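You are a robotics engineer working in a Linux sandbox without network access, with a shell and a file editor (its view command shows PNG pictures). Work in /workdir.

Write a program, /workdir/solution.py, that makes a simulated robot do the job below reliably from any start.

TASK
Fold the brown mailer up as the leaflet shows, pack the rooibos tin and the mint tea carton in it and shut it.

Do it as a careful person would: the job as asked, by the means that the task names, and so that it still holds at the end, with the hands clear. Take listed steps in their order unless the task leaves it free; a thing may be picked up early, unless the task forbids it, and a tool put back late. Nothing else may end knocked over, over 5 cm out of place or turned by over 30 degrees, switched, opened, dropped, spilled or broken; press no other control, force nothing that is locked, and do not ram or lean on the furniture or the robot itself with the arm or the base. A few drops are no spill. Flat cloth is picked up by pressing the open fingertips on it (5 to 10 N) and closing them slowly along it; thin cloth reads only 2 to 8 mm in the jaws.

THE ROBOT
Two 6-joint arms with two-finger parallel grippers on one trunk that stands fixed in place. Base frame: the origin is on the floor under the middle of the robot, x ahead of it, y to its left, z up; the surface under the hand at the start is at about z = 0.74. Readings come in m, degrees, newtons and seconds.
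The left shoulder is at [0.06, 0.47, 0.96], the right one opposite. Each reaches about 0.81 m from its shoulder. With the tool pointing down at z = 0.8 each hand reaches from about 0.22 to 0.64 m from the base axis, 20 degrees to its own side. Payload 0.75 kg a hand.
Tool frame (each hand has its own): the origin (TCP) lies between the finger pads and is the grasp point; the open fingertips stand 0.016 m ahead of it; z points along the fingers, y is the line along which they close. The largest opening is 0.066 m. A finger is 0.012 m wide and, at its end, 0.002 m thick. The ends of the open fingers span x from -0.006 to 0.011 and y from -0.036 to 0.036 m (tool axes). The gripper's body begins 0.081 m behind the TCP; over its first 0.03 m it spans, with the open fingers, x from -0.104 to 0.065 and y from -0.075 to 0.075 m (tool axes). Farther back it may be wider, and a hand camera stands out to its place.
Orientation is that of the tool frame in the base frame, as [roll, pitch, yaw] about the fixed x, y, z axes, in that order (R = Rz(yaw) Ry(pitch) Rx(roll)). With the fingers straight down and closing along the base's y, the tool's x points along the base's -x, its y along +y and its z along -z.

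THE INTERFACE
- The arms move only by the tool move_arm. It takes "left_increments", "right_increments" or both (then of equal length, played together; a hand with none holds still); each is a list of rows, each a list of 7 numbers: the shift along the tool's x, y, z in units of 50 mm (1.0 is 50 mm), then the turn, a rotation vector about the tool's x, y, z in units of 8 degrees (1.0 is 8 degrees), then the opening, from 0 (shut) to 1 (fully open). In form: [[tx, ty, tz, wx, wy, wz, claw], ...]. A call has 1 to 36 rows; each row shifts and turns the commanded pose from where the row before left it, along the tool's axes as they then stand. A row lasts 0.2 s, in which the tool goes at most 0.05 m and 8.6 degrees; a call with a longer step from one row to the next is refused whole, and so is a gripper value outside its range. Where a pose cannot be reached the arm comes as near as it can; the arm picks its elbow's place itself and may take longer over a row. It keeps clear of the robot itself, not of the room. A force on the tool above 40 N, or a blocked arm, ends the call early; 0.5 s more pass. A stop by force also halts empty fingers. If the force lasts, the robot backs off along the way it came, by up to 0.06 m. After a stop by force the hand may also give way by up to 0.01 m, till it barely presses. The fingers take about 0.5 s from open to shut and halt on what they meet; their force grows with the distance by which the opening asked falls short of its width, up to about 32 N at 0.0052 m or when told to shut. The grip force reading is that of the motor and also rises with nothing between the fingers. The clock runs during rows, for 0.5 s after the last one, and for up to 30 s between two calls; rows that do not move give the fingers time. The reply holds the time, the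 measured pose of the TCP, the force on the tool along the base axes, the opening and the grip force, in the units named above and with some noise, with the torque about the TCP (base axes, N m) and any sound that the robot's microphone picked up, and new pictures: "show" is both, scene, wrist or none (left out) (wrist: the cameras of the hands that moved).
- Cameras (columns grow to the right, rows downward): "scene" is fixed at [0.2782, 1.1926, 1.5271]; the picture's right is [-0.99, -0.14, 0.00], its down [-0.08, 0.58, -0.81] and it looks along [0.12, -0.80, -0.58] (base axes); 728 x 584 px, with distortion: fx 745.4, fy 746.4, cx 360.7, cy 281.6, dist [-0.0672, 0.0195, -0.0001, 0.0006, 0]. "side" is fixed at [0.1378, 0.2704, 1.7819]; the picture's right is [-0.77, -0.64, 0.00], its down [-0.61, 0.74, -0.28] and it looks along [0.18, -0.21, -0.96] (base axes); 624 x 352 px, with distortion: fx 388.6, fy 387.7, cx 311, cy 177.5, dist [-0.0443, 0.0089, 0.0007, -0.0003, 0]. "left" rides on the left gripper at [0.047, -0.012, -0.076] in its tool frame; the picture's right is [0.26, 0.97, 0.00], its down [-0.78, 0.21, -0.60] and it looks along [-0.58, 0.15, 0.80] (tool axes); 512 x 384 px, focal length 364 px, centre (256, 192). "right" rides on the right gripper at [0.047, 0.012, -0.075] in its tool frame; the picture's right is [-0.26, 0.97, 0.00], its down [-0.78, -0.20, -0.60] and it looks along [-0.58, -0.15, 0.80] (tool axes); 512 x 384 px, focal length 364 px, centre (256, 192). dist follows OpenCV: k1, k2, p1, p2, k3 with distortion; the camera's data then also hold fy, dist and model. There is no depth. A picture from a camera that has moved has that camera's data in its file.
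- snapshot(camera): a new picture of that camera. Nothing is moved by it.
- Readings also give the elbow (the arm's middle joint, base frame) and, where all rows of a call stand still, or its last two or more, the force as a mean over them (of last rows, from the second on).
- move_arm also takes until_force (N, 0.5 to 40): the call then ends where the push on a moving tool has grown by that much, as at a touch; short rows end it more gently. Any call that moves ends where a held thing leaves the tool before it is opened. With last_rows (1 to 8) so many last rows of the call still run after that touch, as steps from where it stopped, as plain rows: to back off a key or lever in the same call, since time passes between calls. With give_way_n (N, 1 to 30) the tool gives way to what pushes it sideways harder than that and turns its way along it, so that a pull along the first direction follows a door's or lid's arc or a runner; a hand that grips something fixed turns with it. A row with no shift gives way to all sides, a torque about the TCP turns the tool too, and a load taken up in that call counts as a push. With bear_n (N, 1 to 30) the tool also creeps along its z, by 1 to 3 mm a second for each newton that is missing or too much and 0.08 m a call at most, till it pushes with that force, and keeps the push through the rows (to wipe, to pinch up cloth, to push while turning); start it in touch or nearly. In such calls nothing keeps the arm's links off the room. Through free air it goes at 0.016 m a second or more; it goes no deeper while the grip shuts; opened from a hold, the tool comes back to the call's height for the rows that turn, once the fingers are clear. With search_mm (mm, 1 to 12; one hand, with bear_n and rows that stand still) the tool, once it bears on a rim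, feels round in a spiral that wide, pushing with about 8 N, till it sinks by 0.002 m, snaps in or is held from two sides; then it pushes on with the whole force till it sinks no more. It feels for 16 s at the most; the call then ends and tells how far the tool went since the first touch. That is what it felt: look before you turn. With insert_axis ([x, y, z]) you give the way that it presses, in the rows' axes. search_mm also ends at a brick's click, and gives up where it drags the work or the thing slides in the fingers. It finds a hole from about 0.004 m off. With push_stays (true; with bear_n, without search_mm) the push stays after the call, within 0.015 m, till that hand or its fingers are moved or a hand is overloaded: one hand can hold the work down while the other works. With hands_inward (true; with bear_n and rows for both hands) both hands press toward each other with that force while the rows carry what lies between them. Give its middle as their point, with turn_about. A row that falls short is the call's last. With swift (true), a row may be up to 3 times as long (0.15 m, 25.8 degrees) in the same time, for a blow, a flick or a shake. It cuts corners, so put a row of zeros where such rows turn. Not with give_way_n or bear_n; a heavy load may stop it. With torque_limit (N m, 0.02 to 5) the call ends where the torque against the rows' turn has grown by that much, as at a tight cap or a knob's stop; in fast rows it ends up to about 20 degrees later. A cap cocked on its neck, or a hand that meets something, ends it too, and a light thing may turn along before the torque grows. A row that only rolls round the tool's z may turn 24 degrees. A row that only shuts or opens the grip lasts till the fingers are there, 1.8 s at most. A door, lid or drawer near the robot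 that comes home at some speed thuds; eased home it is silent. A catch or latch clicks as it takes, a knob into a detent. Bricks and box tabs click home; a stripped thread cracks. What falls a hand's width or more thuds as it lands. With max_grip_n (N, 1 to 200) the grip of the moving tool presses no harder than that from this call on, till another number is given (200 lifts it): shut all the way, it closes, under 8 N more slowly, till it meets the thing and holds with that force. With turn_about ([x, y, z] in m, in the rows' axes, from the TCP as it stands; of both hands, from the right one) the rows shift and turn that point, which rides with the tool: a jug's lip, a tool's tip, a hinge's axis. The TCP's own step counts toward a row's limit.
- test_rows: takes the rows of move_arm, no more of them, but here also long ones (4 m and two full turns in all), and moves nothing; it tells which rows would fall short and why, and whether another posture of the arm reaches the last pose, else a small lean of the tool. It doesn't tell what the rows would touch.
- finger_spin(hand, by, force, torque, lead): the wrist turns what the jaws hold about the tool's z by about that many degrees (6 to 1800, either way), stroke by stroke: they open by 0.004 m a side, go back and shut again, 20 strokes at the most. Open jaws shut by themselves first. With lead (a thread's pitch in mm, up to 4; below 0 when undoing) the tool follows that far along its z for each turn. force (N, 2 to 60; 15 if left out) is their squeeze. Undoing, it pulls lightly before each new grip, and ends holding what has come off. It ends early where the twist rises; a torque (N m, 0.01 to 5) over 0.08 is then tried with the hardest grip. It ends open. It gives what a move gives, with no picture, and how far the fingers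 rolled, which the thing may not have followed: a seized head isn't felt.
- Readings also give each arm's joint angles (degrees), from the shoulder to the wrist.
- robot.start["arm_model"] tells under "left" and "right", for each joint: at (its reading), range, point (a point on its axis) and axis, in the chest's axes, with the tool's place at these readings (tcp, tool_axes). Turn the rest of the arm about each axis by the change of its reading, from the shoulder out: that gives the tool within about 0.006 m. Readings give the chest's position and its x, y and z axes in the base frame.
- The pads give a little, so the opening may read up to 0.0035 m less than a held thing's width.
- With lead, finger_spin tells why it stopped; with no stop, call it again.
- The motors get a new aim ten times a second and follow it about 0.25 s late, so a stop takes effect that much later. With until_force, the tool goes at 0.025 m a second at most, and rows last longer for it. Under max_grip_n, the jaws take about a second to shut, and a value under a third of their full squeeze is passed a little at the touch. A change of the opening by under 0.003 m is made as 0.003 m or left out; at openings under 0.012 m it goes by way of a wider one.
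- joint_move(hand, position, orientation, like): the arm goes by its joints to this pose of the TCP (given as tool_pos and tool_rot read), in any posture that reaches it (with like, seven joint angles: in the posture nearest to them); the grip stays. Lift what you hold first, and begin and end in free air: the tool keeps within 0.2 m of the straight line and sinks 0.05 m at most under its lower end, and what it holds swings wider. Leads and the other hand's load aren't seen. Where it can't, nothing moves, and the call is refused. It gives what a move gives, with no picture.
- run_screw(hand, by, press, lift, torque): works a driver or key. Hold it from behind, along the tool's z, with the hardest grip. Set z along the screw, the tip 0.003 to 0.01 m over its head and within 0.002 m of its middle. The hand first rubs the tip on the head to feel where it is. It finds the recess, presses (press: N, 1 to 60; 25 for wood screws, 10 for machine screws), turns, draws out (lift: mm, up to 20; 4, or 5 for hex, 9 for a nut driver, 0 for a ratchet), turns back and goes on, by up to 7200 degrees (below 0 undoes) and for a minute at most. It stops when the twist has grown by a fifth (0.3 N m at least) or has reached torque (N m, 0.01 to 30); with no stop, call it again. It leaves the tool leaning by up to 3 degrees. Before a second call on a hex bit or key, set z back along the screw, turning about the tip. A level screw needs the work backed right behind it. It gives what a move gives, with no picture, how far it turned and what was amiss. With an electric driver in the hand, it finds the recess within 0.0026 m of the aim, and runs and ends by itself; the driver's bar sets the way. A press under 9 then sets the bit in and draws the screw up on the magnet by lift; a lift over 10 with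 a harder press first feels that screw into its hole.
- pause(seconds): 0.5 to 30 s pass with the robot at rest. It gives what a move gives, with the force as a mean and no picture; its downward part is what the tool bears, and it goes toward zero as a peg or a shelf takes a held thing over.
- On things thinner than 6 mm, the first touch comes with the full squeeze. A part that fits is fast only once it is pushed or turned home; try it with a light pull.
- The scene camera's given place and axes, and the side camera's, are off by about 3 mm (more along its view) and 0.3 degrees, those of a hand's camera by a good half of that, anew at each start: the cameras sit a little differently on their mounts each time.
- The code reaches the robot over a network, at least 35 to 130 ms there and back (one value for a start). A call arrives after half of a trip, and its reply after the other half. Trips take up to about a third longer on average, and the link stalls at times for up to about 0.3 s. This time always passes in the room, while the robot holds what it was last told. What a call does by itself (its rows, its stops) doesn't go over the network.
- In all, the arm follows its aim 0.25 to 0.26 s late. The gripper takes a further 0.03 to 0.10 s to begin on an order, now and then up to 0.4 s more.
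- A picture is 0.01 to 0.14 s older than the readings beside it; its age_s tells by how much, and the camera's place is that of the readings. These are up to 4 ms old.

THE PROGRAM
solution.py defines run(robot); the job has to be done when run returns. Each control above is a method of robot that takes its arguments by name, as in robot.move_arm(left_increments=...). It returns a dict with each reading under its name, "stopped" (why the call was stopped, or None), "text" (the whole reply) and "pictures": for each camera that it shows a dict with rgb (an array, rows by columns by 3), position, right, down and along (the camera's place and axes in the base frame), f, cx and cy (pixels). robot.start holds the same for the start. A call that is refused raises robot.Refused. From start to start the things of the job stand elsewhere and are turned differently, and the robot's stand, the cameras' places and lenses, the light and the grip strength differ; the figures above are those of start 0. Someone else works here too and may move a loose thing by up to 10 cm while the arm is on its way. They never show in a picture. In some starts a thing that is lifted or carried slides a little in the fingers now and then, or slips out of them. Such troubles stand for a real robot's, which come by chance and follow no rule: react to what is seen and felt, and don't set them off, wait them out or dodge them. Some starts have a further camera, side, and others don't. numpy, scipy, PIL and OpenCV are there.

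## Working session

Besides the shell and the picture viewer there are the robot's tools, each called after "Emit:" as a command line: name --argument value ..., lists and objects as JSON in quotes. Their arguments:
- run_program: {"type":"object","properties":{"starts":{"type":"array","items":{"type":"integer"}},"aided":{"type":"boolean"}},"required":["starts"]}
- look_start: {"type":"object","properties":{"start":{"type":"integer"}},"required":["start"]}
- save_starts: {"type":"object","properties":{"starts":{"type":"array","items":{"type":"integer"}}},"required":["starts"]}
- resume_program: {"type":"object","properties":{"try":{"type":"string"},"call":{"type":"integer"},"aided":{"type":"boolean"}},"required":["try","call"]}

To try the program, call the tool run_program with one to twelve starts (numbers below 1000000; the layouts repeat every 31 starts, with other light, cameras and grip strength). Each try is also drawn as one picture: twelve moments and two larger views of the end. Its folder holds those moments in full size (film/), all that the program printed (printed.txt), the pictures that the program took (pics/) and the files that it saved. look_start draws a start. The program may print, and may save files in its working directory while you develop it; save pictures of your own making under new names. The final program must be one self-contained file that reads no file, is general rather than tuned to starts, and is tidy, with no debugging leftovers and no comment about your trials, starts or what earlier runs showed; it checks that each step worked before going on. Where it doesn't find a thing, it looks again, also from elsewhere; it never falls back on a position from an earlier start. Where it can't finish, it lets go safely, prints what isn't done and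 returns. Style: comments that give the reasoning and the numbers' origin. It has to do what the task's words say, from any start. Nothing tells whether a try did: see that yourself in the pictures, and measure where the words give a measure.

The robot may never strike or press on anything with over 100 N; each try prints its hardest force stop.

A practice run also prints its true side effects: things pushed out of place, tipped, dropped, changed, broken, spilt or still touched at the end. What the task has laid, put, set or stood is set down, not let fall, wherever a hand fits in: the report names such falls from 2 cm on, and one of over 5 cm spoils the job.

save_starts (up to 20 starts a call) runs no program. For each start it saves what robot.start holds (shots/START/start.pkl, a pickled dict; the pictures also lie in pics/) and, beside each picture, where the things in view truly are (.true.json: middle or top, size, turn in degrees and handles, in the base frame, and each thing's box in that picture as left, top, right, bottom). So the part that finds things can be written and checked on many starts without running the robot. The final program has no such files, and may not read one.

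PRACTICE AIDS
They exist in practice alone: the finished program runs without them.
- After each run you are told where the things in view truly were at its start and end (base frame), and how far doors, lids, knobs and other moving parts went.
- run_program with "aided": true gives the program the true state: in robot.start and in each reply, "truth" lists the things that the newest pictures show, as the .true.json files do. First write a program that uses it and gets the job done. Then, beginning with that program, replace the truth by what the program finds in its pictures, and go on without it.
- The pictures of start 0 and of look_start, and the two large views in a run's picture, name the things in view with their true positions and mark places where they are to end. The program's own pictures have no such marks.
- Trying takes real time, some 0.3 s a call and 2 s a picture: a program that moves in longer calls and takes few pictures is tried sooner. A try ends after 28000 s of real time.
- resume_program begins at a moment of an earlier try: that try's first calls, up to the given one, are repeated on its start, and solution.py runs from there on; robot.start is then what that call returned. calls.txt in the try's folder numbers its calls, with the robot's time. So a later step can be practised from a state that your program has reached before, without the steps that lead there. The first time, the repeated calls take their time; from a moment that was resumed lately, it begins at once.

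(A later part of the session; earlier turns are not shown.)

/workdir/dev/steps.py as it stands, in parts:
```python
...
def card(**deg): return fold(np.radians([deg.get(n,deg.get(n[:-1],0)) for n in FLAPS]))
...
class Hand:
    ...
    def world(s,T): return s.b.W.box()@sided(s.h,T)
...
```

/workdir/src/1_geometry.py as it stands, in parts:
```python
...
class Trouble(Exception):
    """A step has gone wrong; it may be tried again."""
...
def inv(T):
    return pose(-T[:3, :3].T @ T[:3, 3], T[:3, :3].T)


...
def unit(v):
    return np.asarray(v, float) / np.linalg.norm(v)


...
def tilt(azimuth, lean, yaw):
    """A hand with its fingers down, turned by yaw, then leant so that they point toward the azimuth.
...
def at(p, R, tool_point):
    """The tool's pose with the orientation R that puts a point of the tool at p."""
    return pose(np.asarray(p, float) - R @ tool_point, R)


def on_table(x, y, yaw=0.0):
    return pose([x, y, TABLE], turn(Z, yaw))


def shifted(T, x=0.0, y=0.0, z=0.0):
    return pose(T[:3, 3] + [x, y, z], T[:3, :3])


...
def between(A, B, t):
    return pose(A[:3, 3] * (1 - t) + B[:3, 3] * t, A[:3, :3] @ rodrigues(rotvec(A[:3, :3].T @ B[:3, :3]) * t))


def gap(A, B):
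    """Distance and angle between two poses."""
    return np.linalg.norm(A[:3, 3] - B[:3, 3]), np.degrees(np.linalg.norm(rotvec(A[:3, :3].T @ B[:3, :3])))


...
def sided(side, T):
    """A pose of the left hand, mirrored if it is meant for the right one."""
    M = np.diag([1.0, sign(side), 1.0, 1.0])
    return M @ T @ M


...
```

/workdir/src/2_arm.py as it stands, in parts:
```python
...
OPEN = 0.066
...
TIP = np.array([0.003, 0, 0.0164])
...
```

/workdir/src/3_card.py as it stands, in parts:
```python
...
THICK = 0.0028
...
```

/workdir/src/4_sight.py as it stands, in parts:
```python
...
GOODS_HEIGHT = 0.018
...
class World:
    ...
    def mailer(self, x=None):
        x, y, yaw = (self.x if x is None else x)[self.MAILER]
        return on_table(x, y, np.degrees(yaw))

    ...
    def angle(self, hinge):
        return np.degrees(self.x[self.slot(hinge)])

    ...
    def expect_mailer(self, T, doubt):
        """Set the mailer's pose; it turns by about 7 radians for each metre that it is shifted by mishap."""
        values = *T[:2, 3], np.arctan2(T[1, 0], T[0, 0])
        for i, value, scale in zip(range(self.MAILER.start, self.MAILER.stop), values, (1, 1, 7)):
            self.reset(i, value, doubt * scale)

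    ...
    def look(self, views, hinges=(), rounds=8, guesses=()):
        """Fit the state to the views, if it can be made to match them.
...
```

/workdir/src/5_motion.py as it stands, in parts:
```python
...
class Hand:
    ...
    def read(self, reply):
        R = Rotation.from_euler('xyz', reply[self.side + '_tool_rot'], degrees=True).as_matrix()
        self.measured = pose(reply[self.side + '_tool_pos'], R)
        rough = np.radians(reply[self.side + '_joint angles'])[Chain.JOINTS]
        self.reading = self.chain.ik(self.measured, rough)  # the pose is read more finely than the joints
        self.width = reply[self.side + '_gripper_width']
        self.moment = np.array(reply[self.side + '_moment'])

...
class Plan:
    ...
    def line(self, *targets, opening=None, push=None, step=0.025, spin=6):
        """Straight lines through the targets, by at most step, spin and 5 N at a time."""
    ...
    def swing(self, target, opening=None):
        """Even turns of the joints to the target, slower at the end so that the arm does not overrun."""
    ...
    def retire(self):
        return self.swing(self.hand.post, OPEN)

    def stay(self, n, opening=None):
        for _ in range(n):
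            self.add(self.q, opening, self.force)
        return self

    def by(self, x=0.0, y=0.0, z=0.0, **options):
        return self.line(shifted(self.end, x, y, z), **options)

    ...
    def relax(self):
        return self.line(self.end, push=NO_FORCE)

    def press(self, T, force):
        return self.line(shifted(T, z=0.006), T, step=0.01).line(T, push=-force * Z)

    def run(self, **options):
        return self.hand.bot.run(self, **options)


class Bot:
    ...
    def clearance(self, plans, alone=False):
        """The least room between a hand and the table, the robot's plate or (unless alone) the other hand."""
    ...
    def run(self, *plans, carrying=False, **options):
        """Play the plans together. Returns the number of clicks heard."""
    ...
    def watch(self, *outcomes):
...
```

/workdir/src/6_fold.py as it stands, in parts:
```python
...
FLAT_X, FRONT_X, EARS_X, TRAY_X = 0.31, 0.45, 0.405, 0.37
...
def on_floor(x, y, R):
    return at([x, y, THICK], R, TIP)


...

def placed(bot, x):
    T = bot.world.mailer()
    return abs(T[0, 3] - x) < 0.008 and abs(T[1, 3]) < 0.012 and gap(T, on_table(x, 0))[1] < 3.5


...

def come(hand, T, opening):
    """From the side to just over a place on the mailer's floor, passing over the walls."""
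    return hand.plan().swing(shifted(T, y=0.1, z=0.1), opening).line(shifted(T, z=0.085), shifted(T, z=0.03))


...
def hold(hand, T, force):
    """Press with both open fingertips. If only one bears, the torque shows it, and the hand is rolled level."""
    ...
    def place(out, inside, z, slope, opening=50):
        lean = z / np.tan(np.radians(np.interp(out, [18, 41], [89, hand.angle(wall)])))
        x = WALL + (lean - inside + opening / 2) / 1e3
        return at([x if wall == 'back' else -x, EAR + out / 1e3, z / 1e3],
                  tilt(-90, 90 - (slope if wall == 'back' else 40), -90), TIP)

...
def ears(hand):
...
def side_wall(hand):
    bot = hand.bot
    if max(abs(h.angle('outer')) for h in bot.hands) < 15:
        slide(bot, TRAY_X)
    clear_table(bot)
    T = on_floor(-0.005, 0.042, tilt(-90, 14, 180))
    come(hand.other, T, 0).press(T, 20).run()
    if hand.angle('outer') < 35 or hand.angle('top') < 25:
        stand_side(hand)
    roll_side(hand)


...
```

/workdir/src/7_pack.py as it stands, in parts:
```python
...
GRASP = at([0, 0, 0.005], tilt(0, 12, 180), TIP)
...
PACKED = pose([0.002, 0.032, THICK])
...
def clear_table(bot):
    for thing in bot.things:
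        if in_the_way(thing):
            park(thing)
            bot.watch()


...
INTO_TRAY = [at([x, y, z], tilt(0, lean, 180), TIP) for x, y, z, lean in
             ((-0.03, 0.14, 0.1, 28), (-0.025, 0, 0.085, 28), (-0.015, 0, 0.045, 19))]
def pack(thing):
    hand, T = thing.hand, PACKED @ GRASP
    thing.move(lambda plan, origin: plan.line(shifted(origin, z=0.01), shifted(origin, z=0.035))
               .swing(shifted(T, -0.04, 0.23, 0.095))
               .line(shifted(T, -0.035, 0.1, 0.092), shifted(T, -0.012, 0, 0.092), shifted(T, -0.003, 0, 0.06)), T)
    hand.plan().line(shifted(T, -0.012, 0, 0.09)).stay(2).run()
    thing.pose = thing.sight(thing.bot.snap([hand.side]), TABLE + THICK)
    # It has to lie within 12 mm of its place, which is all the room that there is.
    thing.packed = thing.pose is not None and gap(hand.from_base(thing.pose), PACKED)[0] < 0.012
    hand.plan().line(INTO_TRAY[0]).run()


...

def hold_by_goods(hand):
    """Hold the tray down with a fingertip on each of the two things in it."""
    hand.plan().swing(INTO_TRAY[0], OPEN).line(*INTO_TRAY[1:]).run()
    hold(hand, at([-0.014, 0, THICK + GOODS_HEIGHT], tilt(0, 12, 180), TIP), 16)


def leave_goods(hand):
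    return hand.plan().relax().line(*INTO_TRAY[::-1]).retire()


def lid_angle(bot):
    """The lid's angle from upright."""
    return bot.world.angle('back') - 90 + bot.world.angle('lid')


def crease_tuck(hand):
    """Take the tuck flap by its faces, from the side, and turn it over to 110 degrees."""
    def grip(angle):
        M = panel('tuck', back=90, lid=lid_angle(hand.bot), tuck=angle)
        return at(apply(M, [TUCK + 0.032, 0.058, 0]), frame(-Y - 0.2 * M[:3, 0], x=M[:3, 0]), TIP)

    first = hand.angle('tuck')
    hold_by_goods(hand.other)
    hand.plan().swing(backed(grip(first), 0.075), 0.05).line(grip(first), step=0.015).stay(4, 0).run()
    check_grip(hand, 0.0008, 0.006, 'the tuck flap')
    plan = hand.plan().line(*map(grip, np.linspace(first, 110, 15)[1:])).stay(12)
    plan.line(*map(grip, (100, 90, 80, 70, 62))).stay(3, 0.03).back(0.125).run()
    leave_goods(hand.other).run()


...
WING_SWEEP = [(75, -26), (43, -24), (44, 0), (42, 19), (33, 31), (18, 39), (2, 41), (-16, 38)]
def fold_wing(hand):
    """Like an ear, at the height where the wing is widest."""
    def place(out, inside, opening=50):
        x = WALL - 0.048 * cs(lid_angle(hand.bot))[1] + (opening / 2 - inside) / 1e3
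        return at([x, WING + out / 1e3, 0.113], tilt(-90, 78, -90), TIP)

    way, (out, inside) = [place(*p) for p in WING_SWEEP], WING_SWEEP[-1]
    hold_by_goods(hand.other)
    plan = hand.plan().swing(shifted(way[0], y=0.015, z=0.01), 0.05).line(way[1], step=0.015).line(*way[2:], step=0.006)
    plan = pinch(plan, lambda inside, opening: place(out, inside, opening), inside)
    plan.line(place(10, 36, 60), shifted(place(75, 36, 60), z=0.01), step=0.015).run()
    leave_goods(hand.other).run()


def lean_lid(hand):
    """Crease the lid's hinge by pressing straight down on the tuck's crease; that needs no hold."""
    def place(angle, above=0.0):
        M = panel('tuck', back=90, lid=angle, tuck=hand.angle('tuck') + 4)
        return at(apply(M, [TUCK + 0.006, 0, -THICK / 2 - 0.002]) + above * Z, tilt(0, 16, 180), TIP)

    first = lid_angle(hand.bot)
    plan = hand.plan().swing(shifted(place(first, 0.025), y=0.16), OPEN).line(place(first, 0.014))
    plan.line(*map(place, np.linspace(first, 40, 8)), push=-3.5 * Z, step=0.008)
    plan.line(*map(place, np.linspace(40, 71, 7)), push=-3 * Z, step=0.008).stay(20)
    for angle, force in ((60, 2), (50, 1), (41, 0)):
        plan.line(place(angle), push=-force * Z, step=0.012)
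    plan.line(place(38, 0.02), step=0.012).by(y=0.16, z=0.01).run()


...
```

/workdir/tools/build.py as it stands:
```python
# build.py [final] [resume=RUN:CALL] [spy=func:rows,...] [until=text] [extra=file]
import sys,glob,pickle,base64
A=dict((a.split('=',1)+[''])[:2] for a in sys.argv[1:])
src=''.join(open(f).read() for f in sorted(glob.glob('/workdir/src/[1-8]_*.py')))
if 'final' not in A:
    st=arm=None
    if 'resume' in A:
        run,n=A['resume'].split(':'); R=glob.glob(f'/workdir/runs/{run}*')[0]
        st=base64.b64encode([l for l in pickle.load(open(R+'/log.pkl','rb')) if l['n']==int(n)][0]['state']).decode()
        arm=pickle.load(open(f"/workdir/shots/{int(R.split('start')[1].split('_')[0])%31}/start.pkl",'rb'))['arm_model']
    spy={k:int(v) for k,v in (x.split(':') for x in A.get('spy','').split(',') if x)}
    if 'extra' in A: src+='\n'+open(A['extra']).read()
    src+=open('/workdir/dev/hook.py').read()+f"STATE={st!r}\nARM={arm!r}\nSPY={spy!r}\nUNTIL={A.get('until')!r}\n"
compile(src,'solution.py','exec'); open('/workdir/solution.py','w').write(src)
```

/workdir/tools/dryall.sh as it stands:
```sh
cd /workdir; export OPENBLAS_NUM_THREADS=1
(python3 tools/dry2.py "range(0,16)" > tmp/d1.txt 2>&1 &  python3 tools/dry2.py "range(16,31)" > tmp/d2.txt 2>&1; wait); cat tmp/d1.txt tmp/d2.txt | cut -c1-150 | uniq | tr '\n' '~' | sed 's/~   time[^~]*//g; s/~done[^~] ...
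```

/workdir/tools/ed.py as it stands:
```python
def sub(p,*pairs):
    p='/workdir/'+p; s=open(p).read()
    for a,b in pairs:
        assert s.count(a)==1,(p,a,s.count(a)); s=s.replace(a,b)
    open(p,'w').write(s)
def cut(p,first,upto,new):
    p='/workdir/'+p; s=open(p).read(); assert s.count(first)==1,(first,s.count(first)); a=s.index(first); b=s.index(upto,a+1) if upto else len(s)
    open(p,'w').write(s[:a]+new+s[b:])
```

Emit:
resume_program --try "runs/083_start12" --call 232 --aided true

```text
start 12: the program ran to its end; ended at 674 s after 20 calls; force stops 1, the hardest at 40 N; side effects: none; picture: runs/084_start12/film.png
truly, at the start (base frame, m): brown mailer middle [0.324, -0.135, 0.741], turned -124.0 degrees; rooibos tin middle [0.475, 0.134, 0.749], turned 116.0 degrees; brown mailer inside top [0.327, -0.137, 0.743], turned -124.0 degrees; mint tea carton middle [0.32, -0.421, 0.749], turned -47.0 degrees; brown mailer left front ear middle [0.319, 0.013, 0.741], turned to -0.0 degrees (shut 90.0, open 0.0); brown mailer front wall middle [0.251, -0.086, 0.741], turned to 0.0 degrees (shut 90.0, open 0.0); brown mailer right lid wing middle [0.407, -0.324, 0.741], turned to 0.0 degrees (shut 90.0, open 0.0); brown mailer left outer wall middle [0.396, -0.027, 0.741], turned to -0.0 degrees (shut 90.0, open 0.0); brown mailer left wall top middle [0.416, 0.002, 0.741], turned to 0.0 degrees (shut 90.0, open 0.0); brown mailer right back ear middle [0.329, -0.283, 0.741], turned to 0.0 degrees (shut 90.0, open 0.0); brown mailer left inner wall middle [0.435, 0.03, 0.741], turned to 0.0 degrees (shut 90.0, open 0.0); thick post middle [0.355, -0.648, 0.808], turned -90.0 degrees; brown mailer right inner wall middle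 [0.213, -0.3, 0.741], turned to 0.0 degrees (shut 90.0, open 0.0); brown mailer right wall top middle [0.232, -0.272, 0.741], turned to 0.0 degrees (shut 90.0, open 0.0); brown mailer left back ear middle [0.463, -0.084, 0.741], turned to 0.0 degrees (shut 90.0, open 0.0); brown mailer right outer wall middle [0.251, -0.243, 0.741], turned to -0.0 degrees (shut 90.0, open 0.0)
truly, at the end (base frame, m): brown mailer middle [0.368, -0.005, 0.741], turned -87.0 degrees; rooibos tin middle [0.543, 0.282, 0.749], turned 179.0 degrees; brown mailer inside top [0.372, -0.005, 0.743], turned -87.0 degrees; mint tea carton middle [0.32, -0.421, 0.749], turned -47.0 degrees; brown mailer left lid wing middle [0.42, 0.108, 0.86], turned to 1.4 degrees (shut 90.0, open 0.0); brown mailer right lid wing middle [0.434, -0.112, 0.86], turned to -0.2 degrees (shut 90.0, open 0.0); brown mailer right wall top middle [0.374, -0.1, 0.805], turned to 79.6 degrees (shut 90.0, open 0.0); brown mailer left wall top middle [0.362, 0.09, 0.805], turned to 81.5 degrees (shut 90.0, open 0.0); brown mailer right outer wall middle [0.374, -0.104, 0.773], turned to 89.6 degrees (shut 90.0, open 0.0); brown mailer right front ear middle [0.342, -0.102, 0.772], turned to 89.5 degrees (shut 90.0, open 0.0); brown mailer right inner wall middle [0.374, -0.096, 0.775], turned to 99.6 degrees (shut 90.0, open 0.0); brown mailer left outer wall middle [0.362, 0.093, 0.773], turned to 89.6 degrees (shut 90.0, open 0.0); brown mailer right back ear middle [0.406, -0.098, 0.772], turned to 89.5 degrees (shut 90.0, open 0.0); brown mailer left back ear middle [0.394, 0.091, 0.772], turned to 89.8 degrees (shut 90.0, open 0.0); brown mailer left inner wall middle [0.363, 0.086, 0.775], turned to 97.8 degrees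 (shut 90.0, open 0.0); brown mailer left front ear middle [0.331, 0.088, 0.772], turned to 89.9 degrees (shut 90.0, open 0.0)
truly, parts that move: brown mailer left front ear turns from 90 (shut) to 0 (open) degrees: -0 at the start, -29.5 to 172 on the way, 89.9 at the end; brown mailer front wall turns from 90 (shut) to 0 (open) degrees: 0 at the start, 0 to 147.4 on the way, 89.1 at the end; brown mailer right lid wing turns from 90 (shut) to 0 (open) degrees: 0 at the start, -0.2 to 0.2 on the way, -0.2 at the end; brown mailer left outer wall turns from 90 (shut) to 0 (open) degrees: -0 at the start, -0 to 90.6 on the way, 89.6 at the end; brown mailer left wall top turns from 90 (shut) to 0 (open) degrees: 0 at the start, -0.1 to 98.5 on the way, 81.5 at the end; brown mailer right back ear turns from 90 (shut) to 0 (open) degrees: 0 at the start, -12.6 to 172 on the way, 89.5 at the end; brown mailer left inner wall turns from 90 (shut) to 0 (open) degrees: 0 at the start, 0 to 109.5 on the way, 97.8 at the end; brown mailer right inner wall turns from 90 (shut) to 0 (open) degrees: 0 at the start, -0.1 to 109.6 on the way, 99.6 at the end
```

```bash
cd /workdir && cut -c1-170 runs/084*/out.txt
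```

```text
== roll the left wall in from #232 t=0
#233 side_wall r -9 47 18 w0.0 | rooi(543 282 0 179) mint(320 -421 0 -47) box(369 -2 3) Rinner=100 Router=90 Rbear=90 Rtop=80 front=88 back=88 Ltop=56 Lfear=89 Lbear=89
#234 roll_side<side_wall l 14 186 89 w65.9 RF(8 10 20) | Rfear=90 Linner=60 Louter=52
#235 roll_side<side_wall l 13 130 73 w65.9 RF(8 7 20)
#236 roll_side<side_wall l 20 86 71 w65.9 RF(7 7 20) | Louter=74
#237 roll_side<side_wall l 20 83 52 w44.1 RF(7 7 21) | Linner=66 Ltop=62 Louter=86
#238 roll_side<side_wall l 18 93 44 w8.2 RF(6 6 21) | Linner=108 Louter=90 Ltop=72
#239 roll_side<side_wall l 18 93 44 w8.2 RF(6 6 21)
#240 roll_side<side_wall l 18 94 44 w8.6 RF(5 6 22)
#241 roll_side<side_wall l 18 94 44 w8.6
#242 roll_side<side_wall r -9 96 109 w0.0 | box(369 -3 3) TILT2 Linner=106 Ltop=74
#243 roll_side<side_wall r -8 164 131 w0.0
#244 roll_side<side_wall l 18 93 44 w8.6 | box(368 -3 3) Linner=103 Ltop=77
#245 roll_side<side_wall l 18 92 43 w9.0 | Linner=100 Ltop=80 ODD {'heard': 'click, click'}
#246 roll_side<side_wall l 15 90 43 w12.5 | box(367 -5 4)
#247 roll_side<side_wall l -19 80 92 w35.5 | Linner=98
#248 roll_side<side_wall l -20 138 128 w35.5
#249 watch l 14 251 120 w65.9 r -16 248 122 w65.5
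  look ok le+ri+sc mis 0.00 1s box(369 -6 3) err(1 -1 0) Lfear=99/90 Louter=89/90 Ltop=80/82 Linner=100/98
== stop before pack the rooibos tin at #252
done: the mailer is folded, packed and shut
real 08:04:16 35
```

```bash
cd /workdir && cat > tmp/e.py <<'EOF'
exec(open('/workdir/tools/ed.py').read())
cut('src/6_fold.py',"def placed(bot, x):","def come(hand, T, opening):",
'''def placed(bot, x, slack=1.0):
    """Whether the mailer lies square at x: within 8 mm ahead, 12 mm aside and 3.5 degrees, times the slack."""
    T = bot.world.mailer()
    return max(abs(T[0, 3] - x) / 0.008, abs(T[1, 3]) / 0.012, gap(T, on_table(x, 0))[1] / 3.5) < slack


def way_to(hand, goal):
    """The motion that takes the mailer to the goal, and a little more, since the fingers creep on the card."""
    way = sided(hand.side, inv(hand.world.mailer()) @ goal)
    return between(np.eye(4), way, 1 + min(0.25, 0.015 / np.linalg.norm(way[:3, 3])))


def drag(hands, goal):
    """The hands press on the mailer with 9 N each. Slide it to the goal, against a friction of 0.4."""
    moves, plans = [(hand.plan().end, way_to(hand, goal)) for hand in hands], []
    n = int(max(max(d / 0.012, a / 3) for d, a in (gap(T, way @ T) for T, way in moves))) + 1
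    for hand, (T, way) in zip(hands, moves):
        path = [between(np.eye(4), way, (k + 1) / n) @ T for k in range(n)]
        plans.append(hand.plan().line(*path, push=9 * (0.4 * unit((way @ T - T)[:3, 3]) - Z)).relax().by(z=0.03))
    hands[0].bot.run(*plans)
    hands[0].world.expect_mailer(goal, 0.005)


def sliding_grip(hand, goal):
    """Where the hand presses to slide the mailer to the goal.

    On the flat blank it tries the outer wall and then the back ear, since the blank may lie far aside or
    with a corner at the robot's plate. Once a wall is up it goes farther out, clear of the ears.
    """
    flat = hand.angle('back') < 10
    for x, y in ((0, 0.13), (0.02, 0.2), (0.085, 0.12), (0.15, 0.07)) if flat else ((0, 0.2), (0.015, 0.2)):
        T = on_floor(x, y, tilt(-90, 15 if flat else 8, -90))
        with suppress(Trouble):
            plan = hand.plan().swing(shifted(T, z=0.07), OPEN).line(T, way_to(hand, goal) @ T)
            if hand.bot.clearance([plan], alone=True) > 0.012:
                return T
    raise Trouble(f'the {hand.side} hand cannot get at the mailer')


def slide(bot, x):
    """Press on both side flaps and slide the mailer until it lies square, x ahead of the robot."""
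    goal = on_table(x, 0)
    for _ in range(6):
        clear_table(bot)
        if placed(bot, x):
            return
        before = bot.world.mailer()
        bot.run(*(hand.plan().swing(shifted(sliding_grip(hand, goal), z=0.07), OPEN).stay(2) for hand in bot.hands))
        bot.look()
        if gap(before, bot.world.mailer())[0] < 0.02:  # else it has been moved meanwhile
            bot.run(*(hand.plan().press(sliding_grip(hand, goal), 9) for hand in bot.hands))
            drag(bot.hands, goal)
        bot.watch()
    raise Trouble('the mailer does not slide into place')


''')
sub('src/6_fold.py',("""        slide(bot, TRAY_X)
    clear_table(bot)
""","""        slide(bot, TRAY_X)
    else:
        clear_table(bot)
        square_tray(hand.other)
"""))
cut('src/7_pack.py',"def hold_by_goods(hand):","def lid_angle(bot):",
'''def hold_tray(hand, force=16):
    """Hold the tray down with both fingertips: one on each of the two things in it, or on its bare floor."""
    height = THICK + GOODS_HEIGHT * all(thing.packed for thing in hand.bot.things)
    hand.plan().swing(INTO_TRAY[0], OPEN).line(*INTO_TRAY[1:]).run()
    hold(hand, at([-0.014, 0, height], tilt(0, 12, 180), TIP), force)


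def leave_tray(hand):
    return hand.plan().relax().line(*INTO_TRAY[::-1]).retire()


def square_tray(hand):
    """Slide back a tray that has strayed. That needs a level hold in it, and a lid that lets the hand in."""
    bot = hand.bot
    for _ in range(3):
        if placed(bot, TRAY_X, 1.5) or bot.things[0].packed != bot.things[1].packed or lid_angle(bot) > 15:
            return
        hold_tray(hand, 9)
        drag([hand], on_table(TRAY_X, 0))
        leave_tray(hand).run()
        bot.watch()


''')
s=open('/workdir/src/7_pack.py').read().replace('hold_by_goods','hold_tray').replace('leave_goods','leave_tray'); open('/workdir/src/7_pack.py','w').write(s)
sub('src/7_pack.py',("""    hand, T = thing.hand, PACKED @ GRASP
""","""    hand, T = thing.hand, PACKED @ GRASP
    square_tray(hand)
"""),("""    first = hand.angle('tuck')
    hold_tray""","""    square_tray(hand.other)
    first = hand.angle('tuck')
    hold_tray"""),("""    way, (out, inside) = [place(*p) for p in WING_SWEEP], WING_SWEEP[-1]
""","""    square_tray(hand.other)
    way, (out, inside) = [place(*p) for p in WING_SWEEP], WING_SWEEP[-1]
"""),("""    first = lid_angle(hand.bot)
""","""    square_tray(hand)
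    first = lid_angle(hand.bot)
"""))
EOF
python3 tmp/e.py; sh tools/dryall.sh | grep -v OK; python3 tools/build.py
```

```text
(no output)
```

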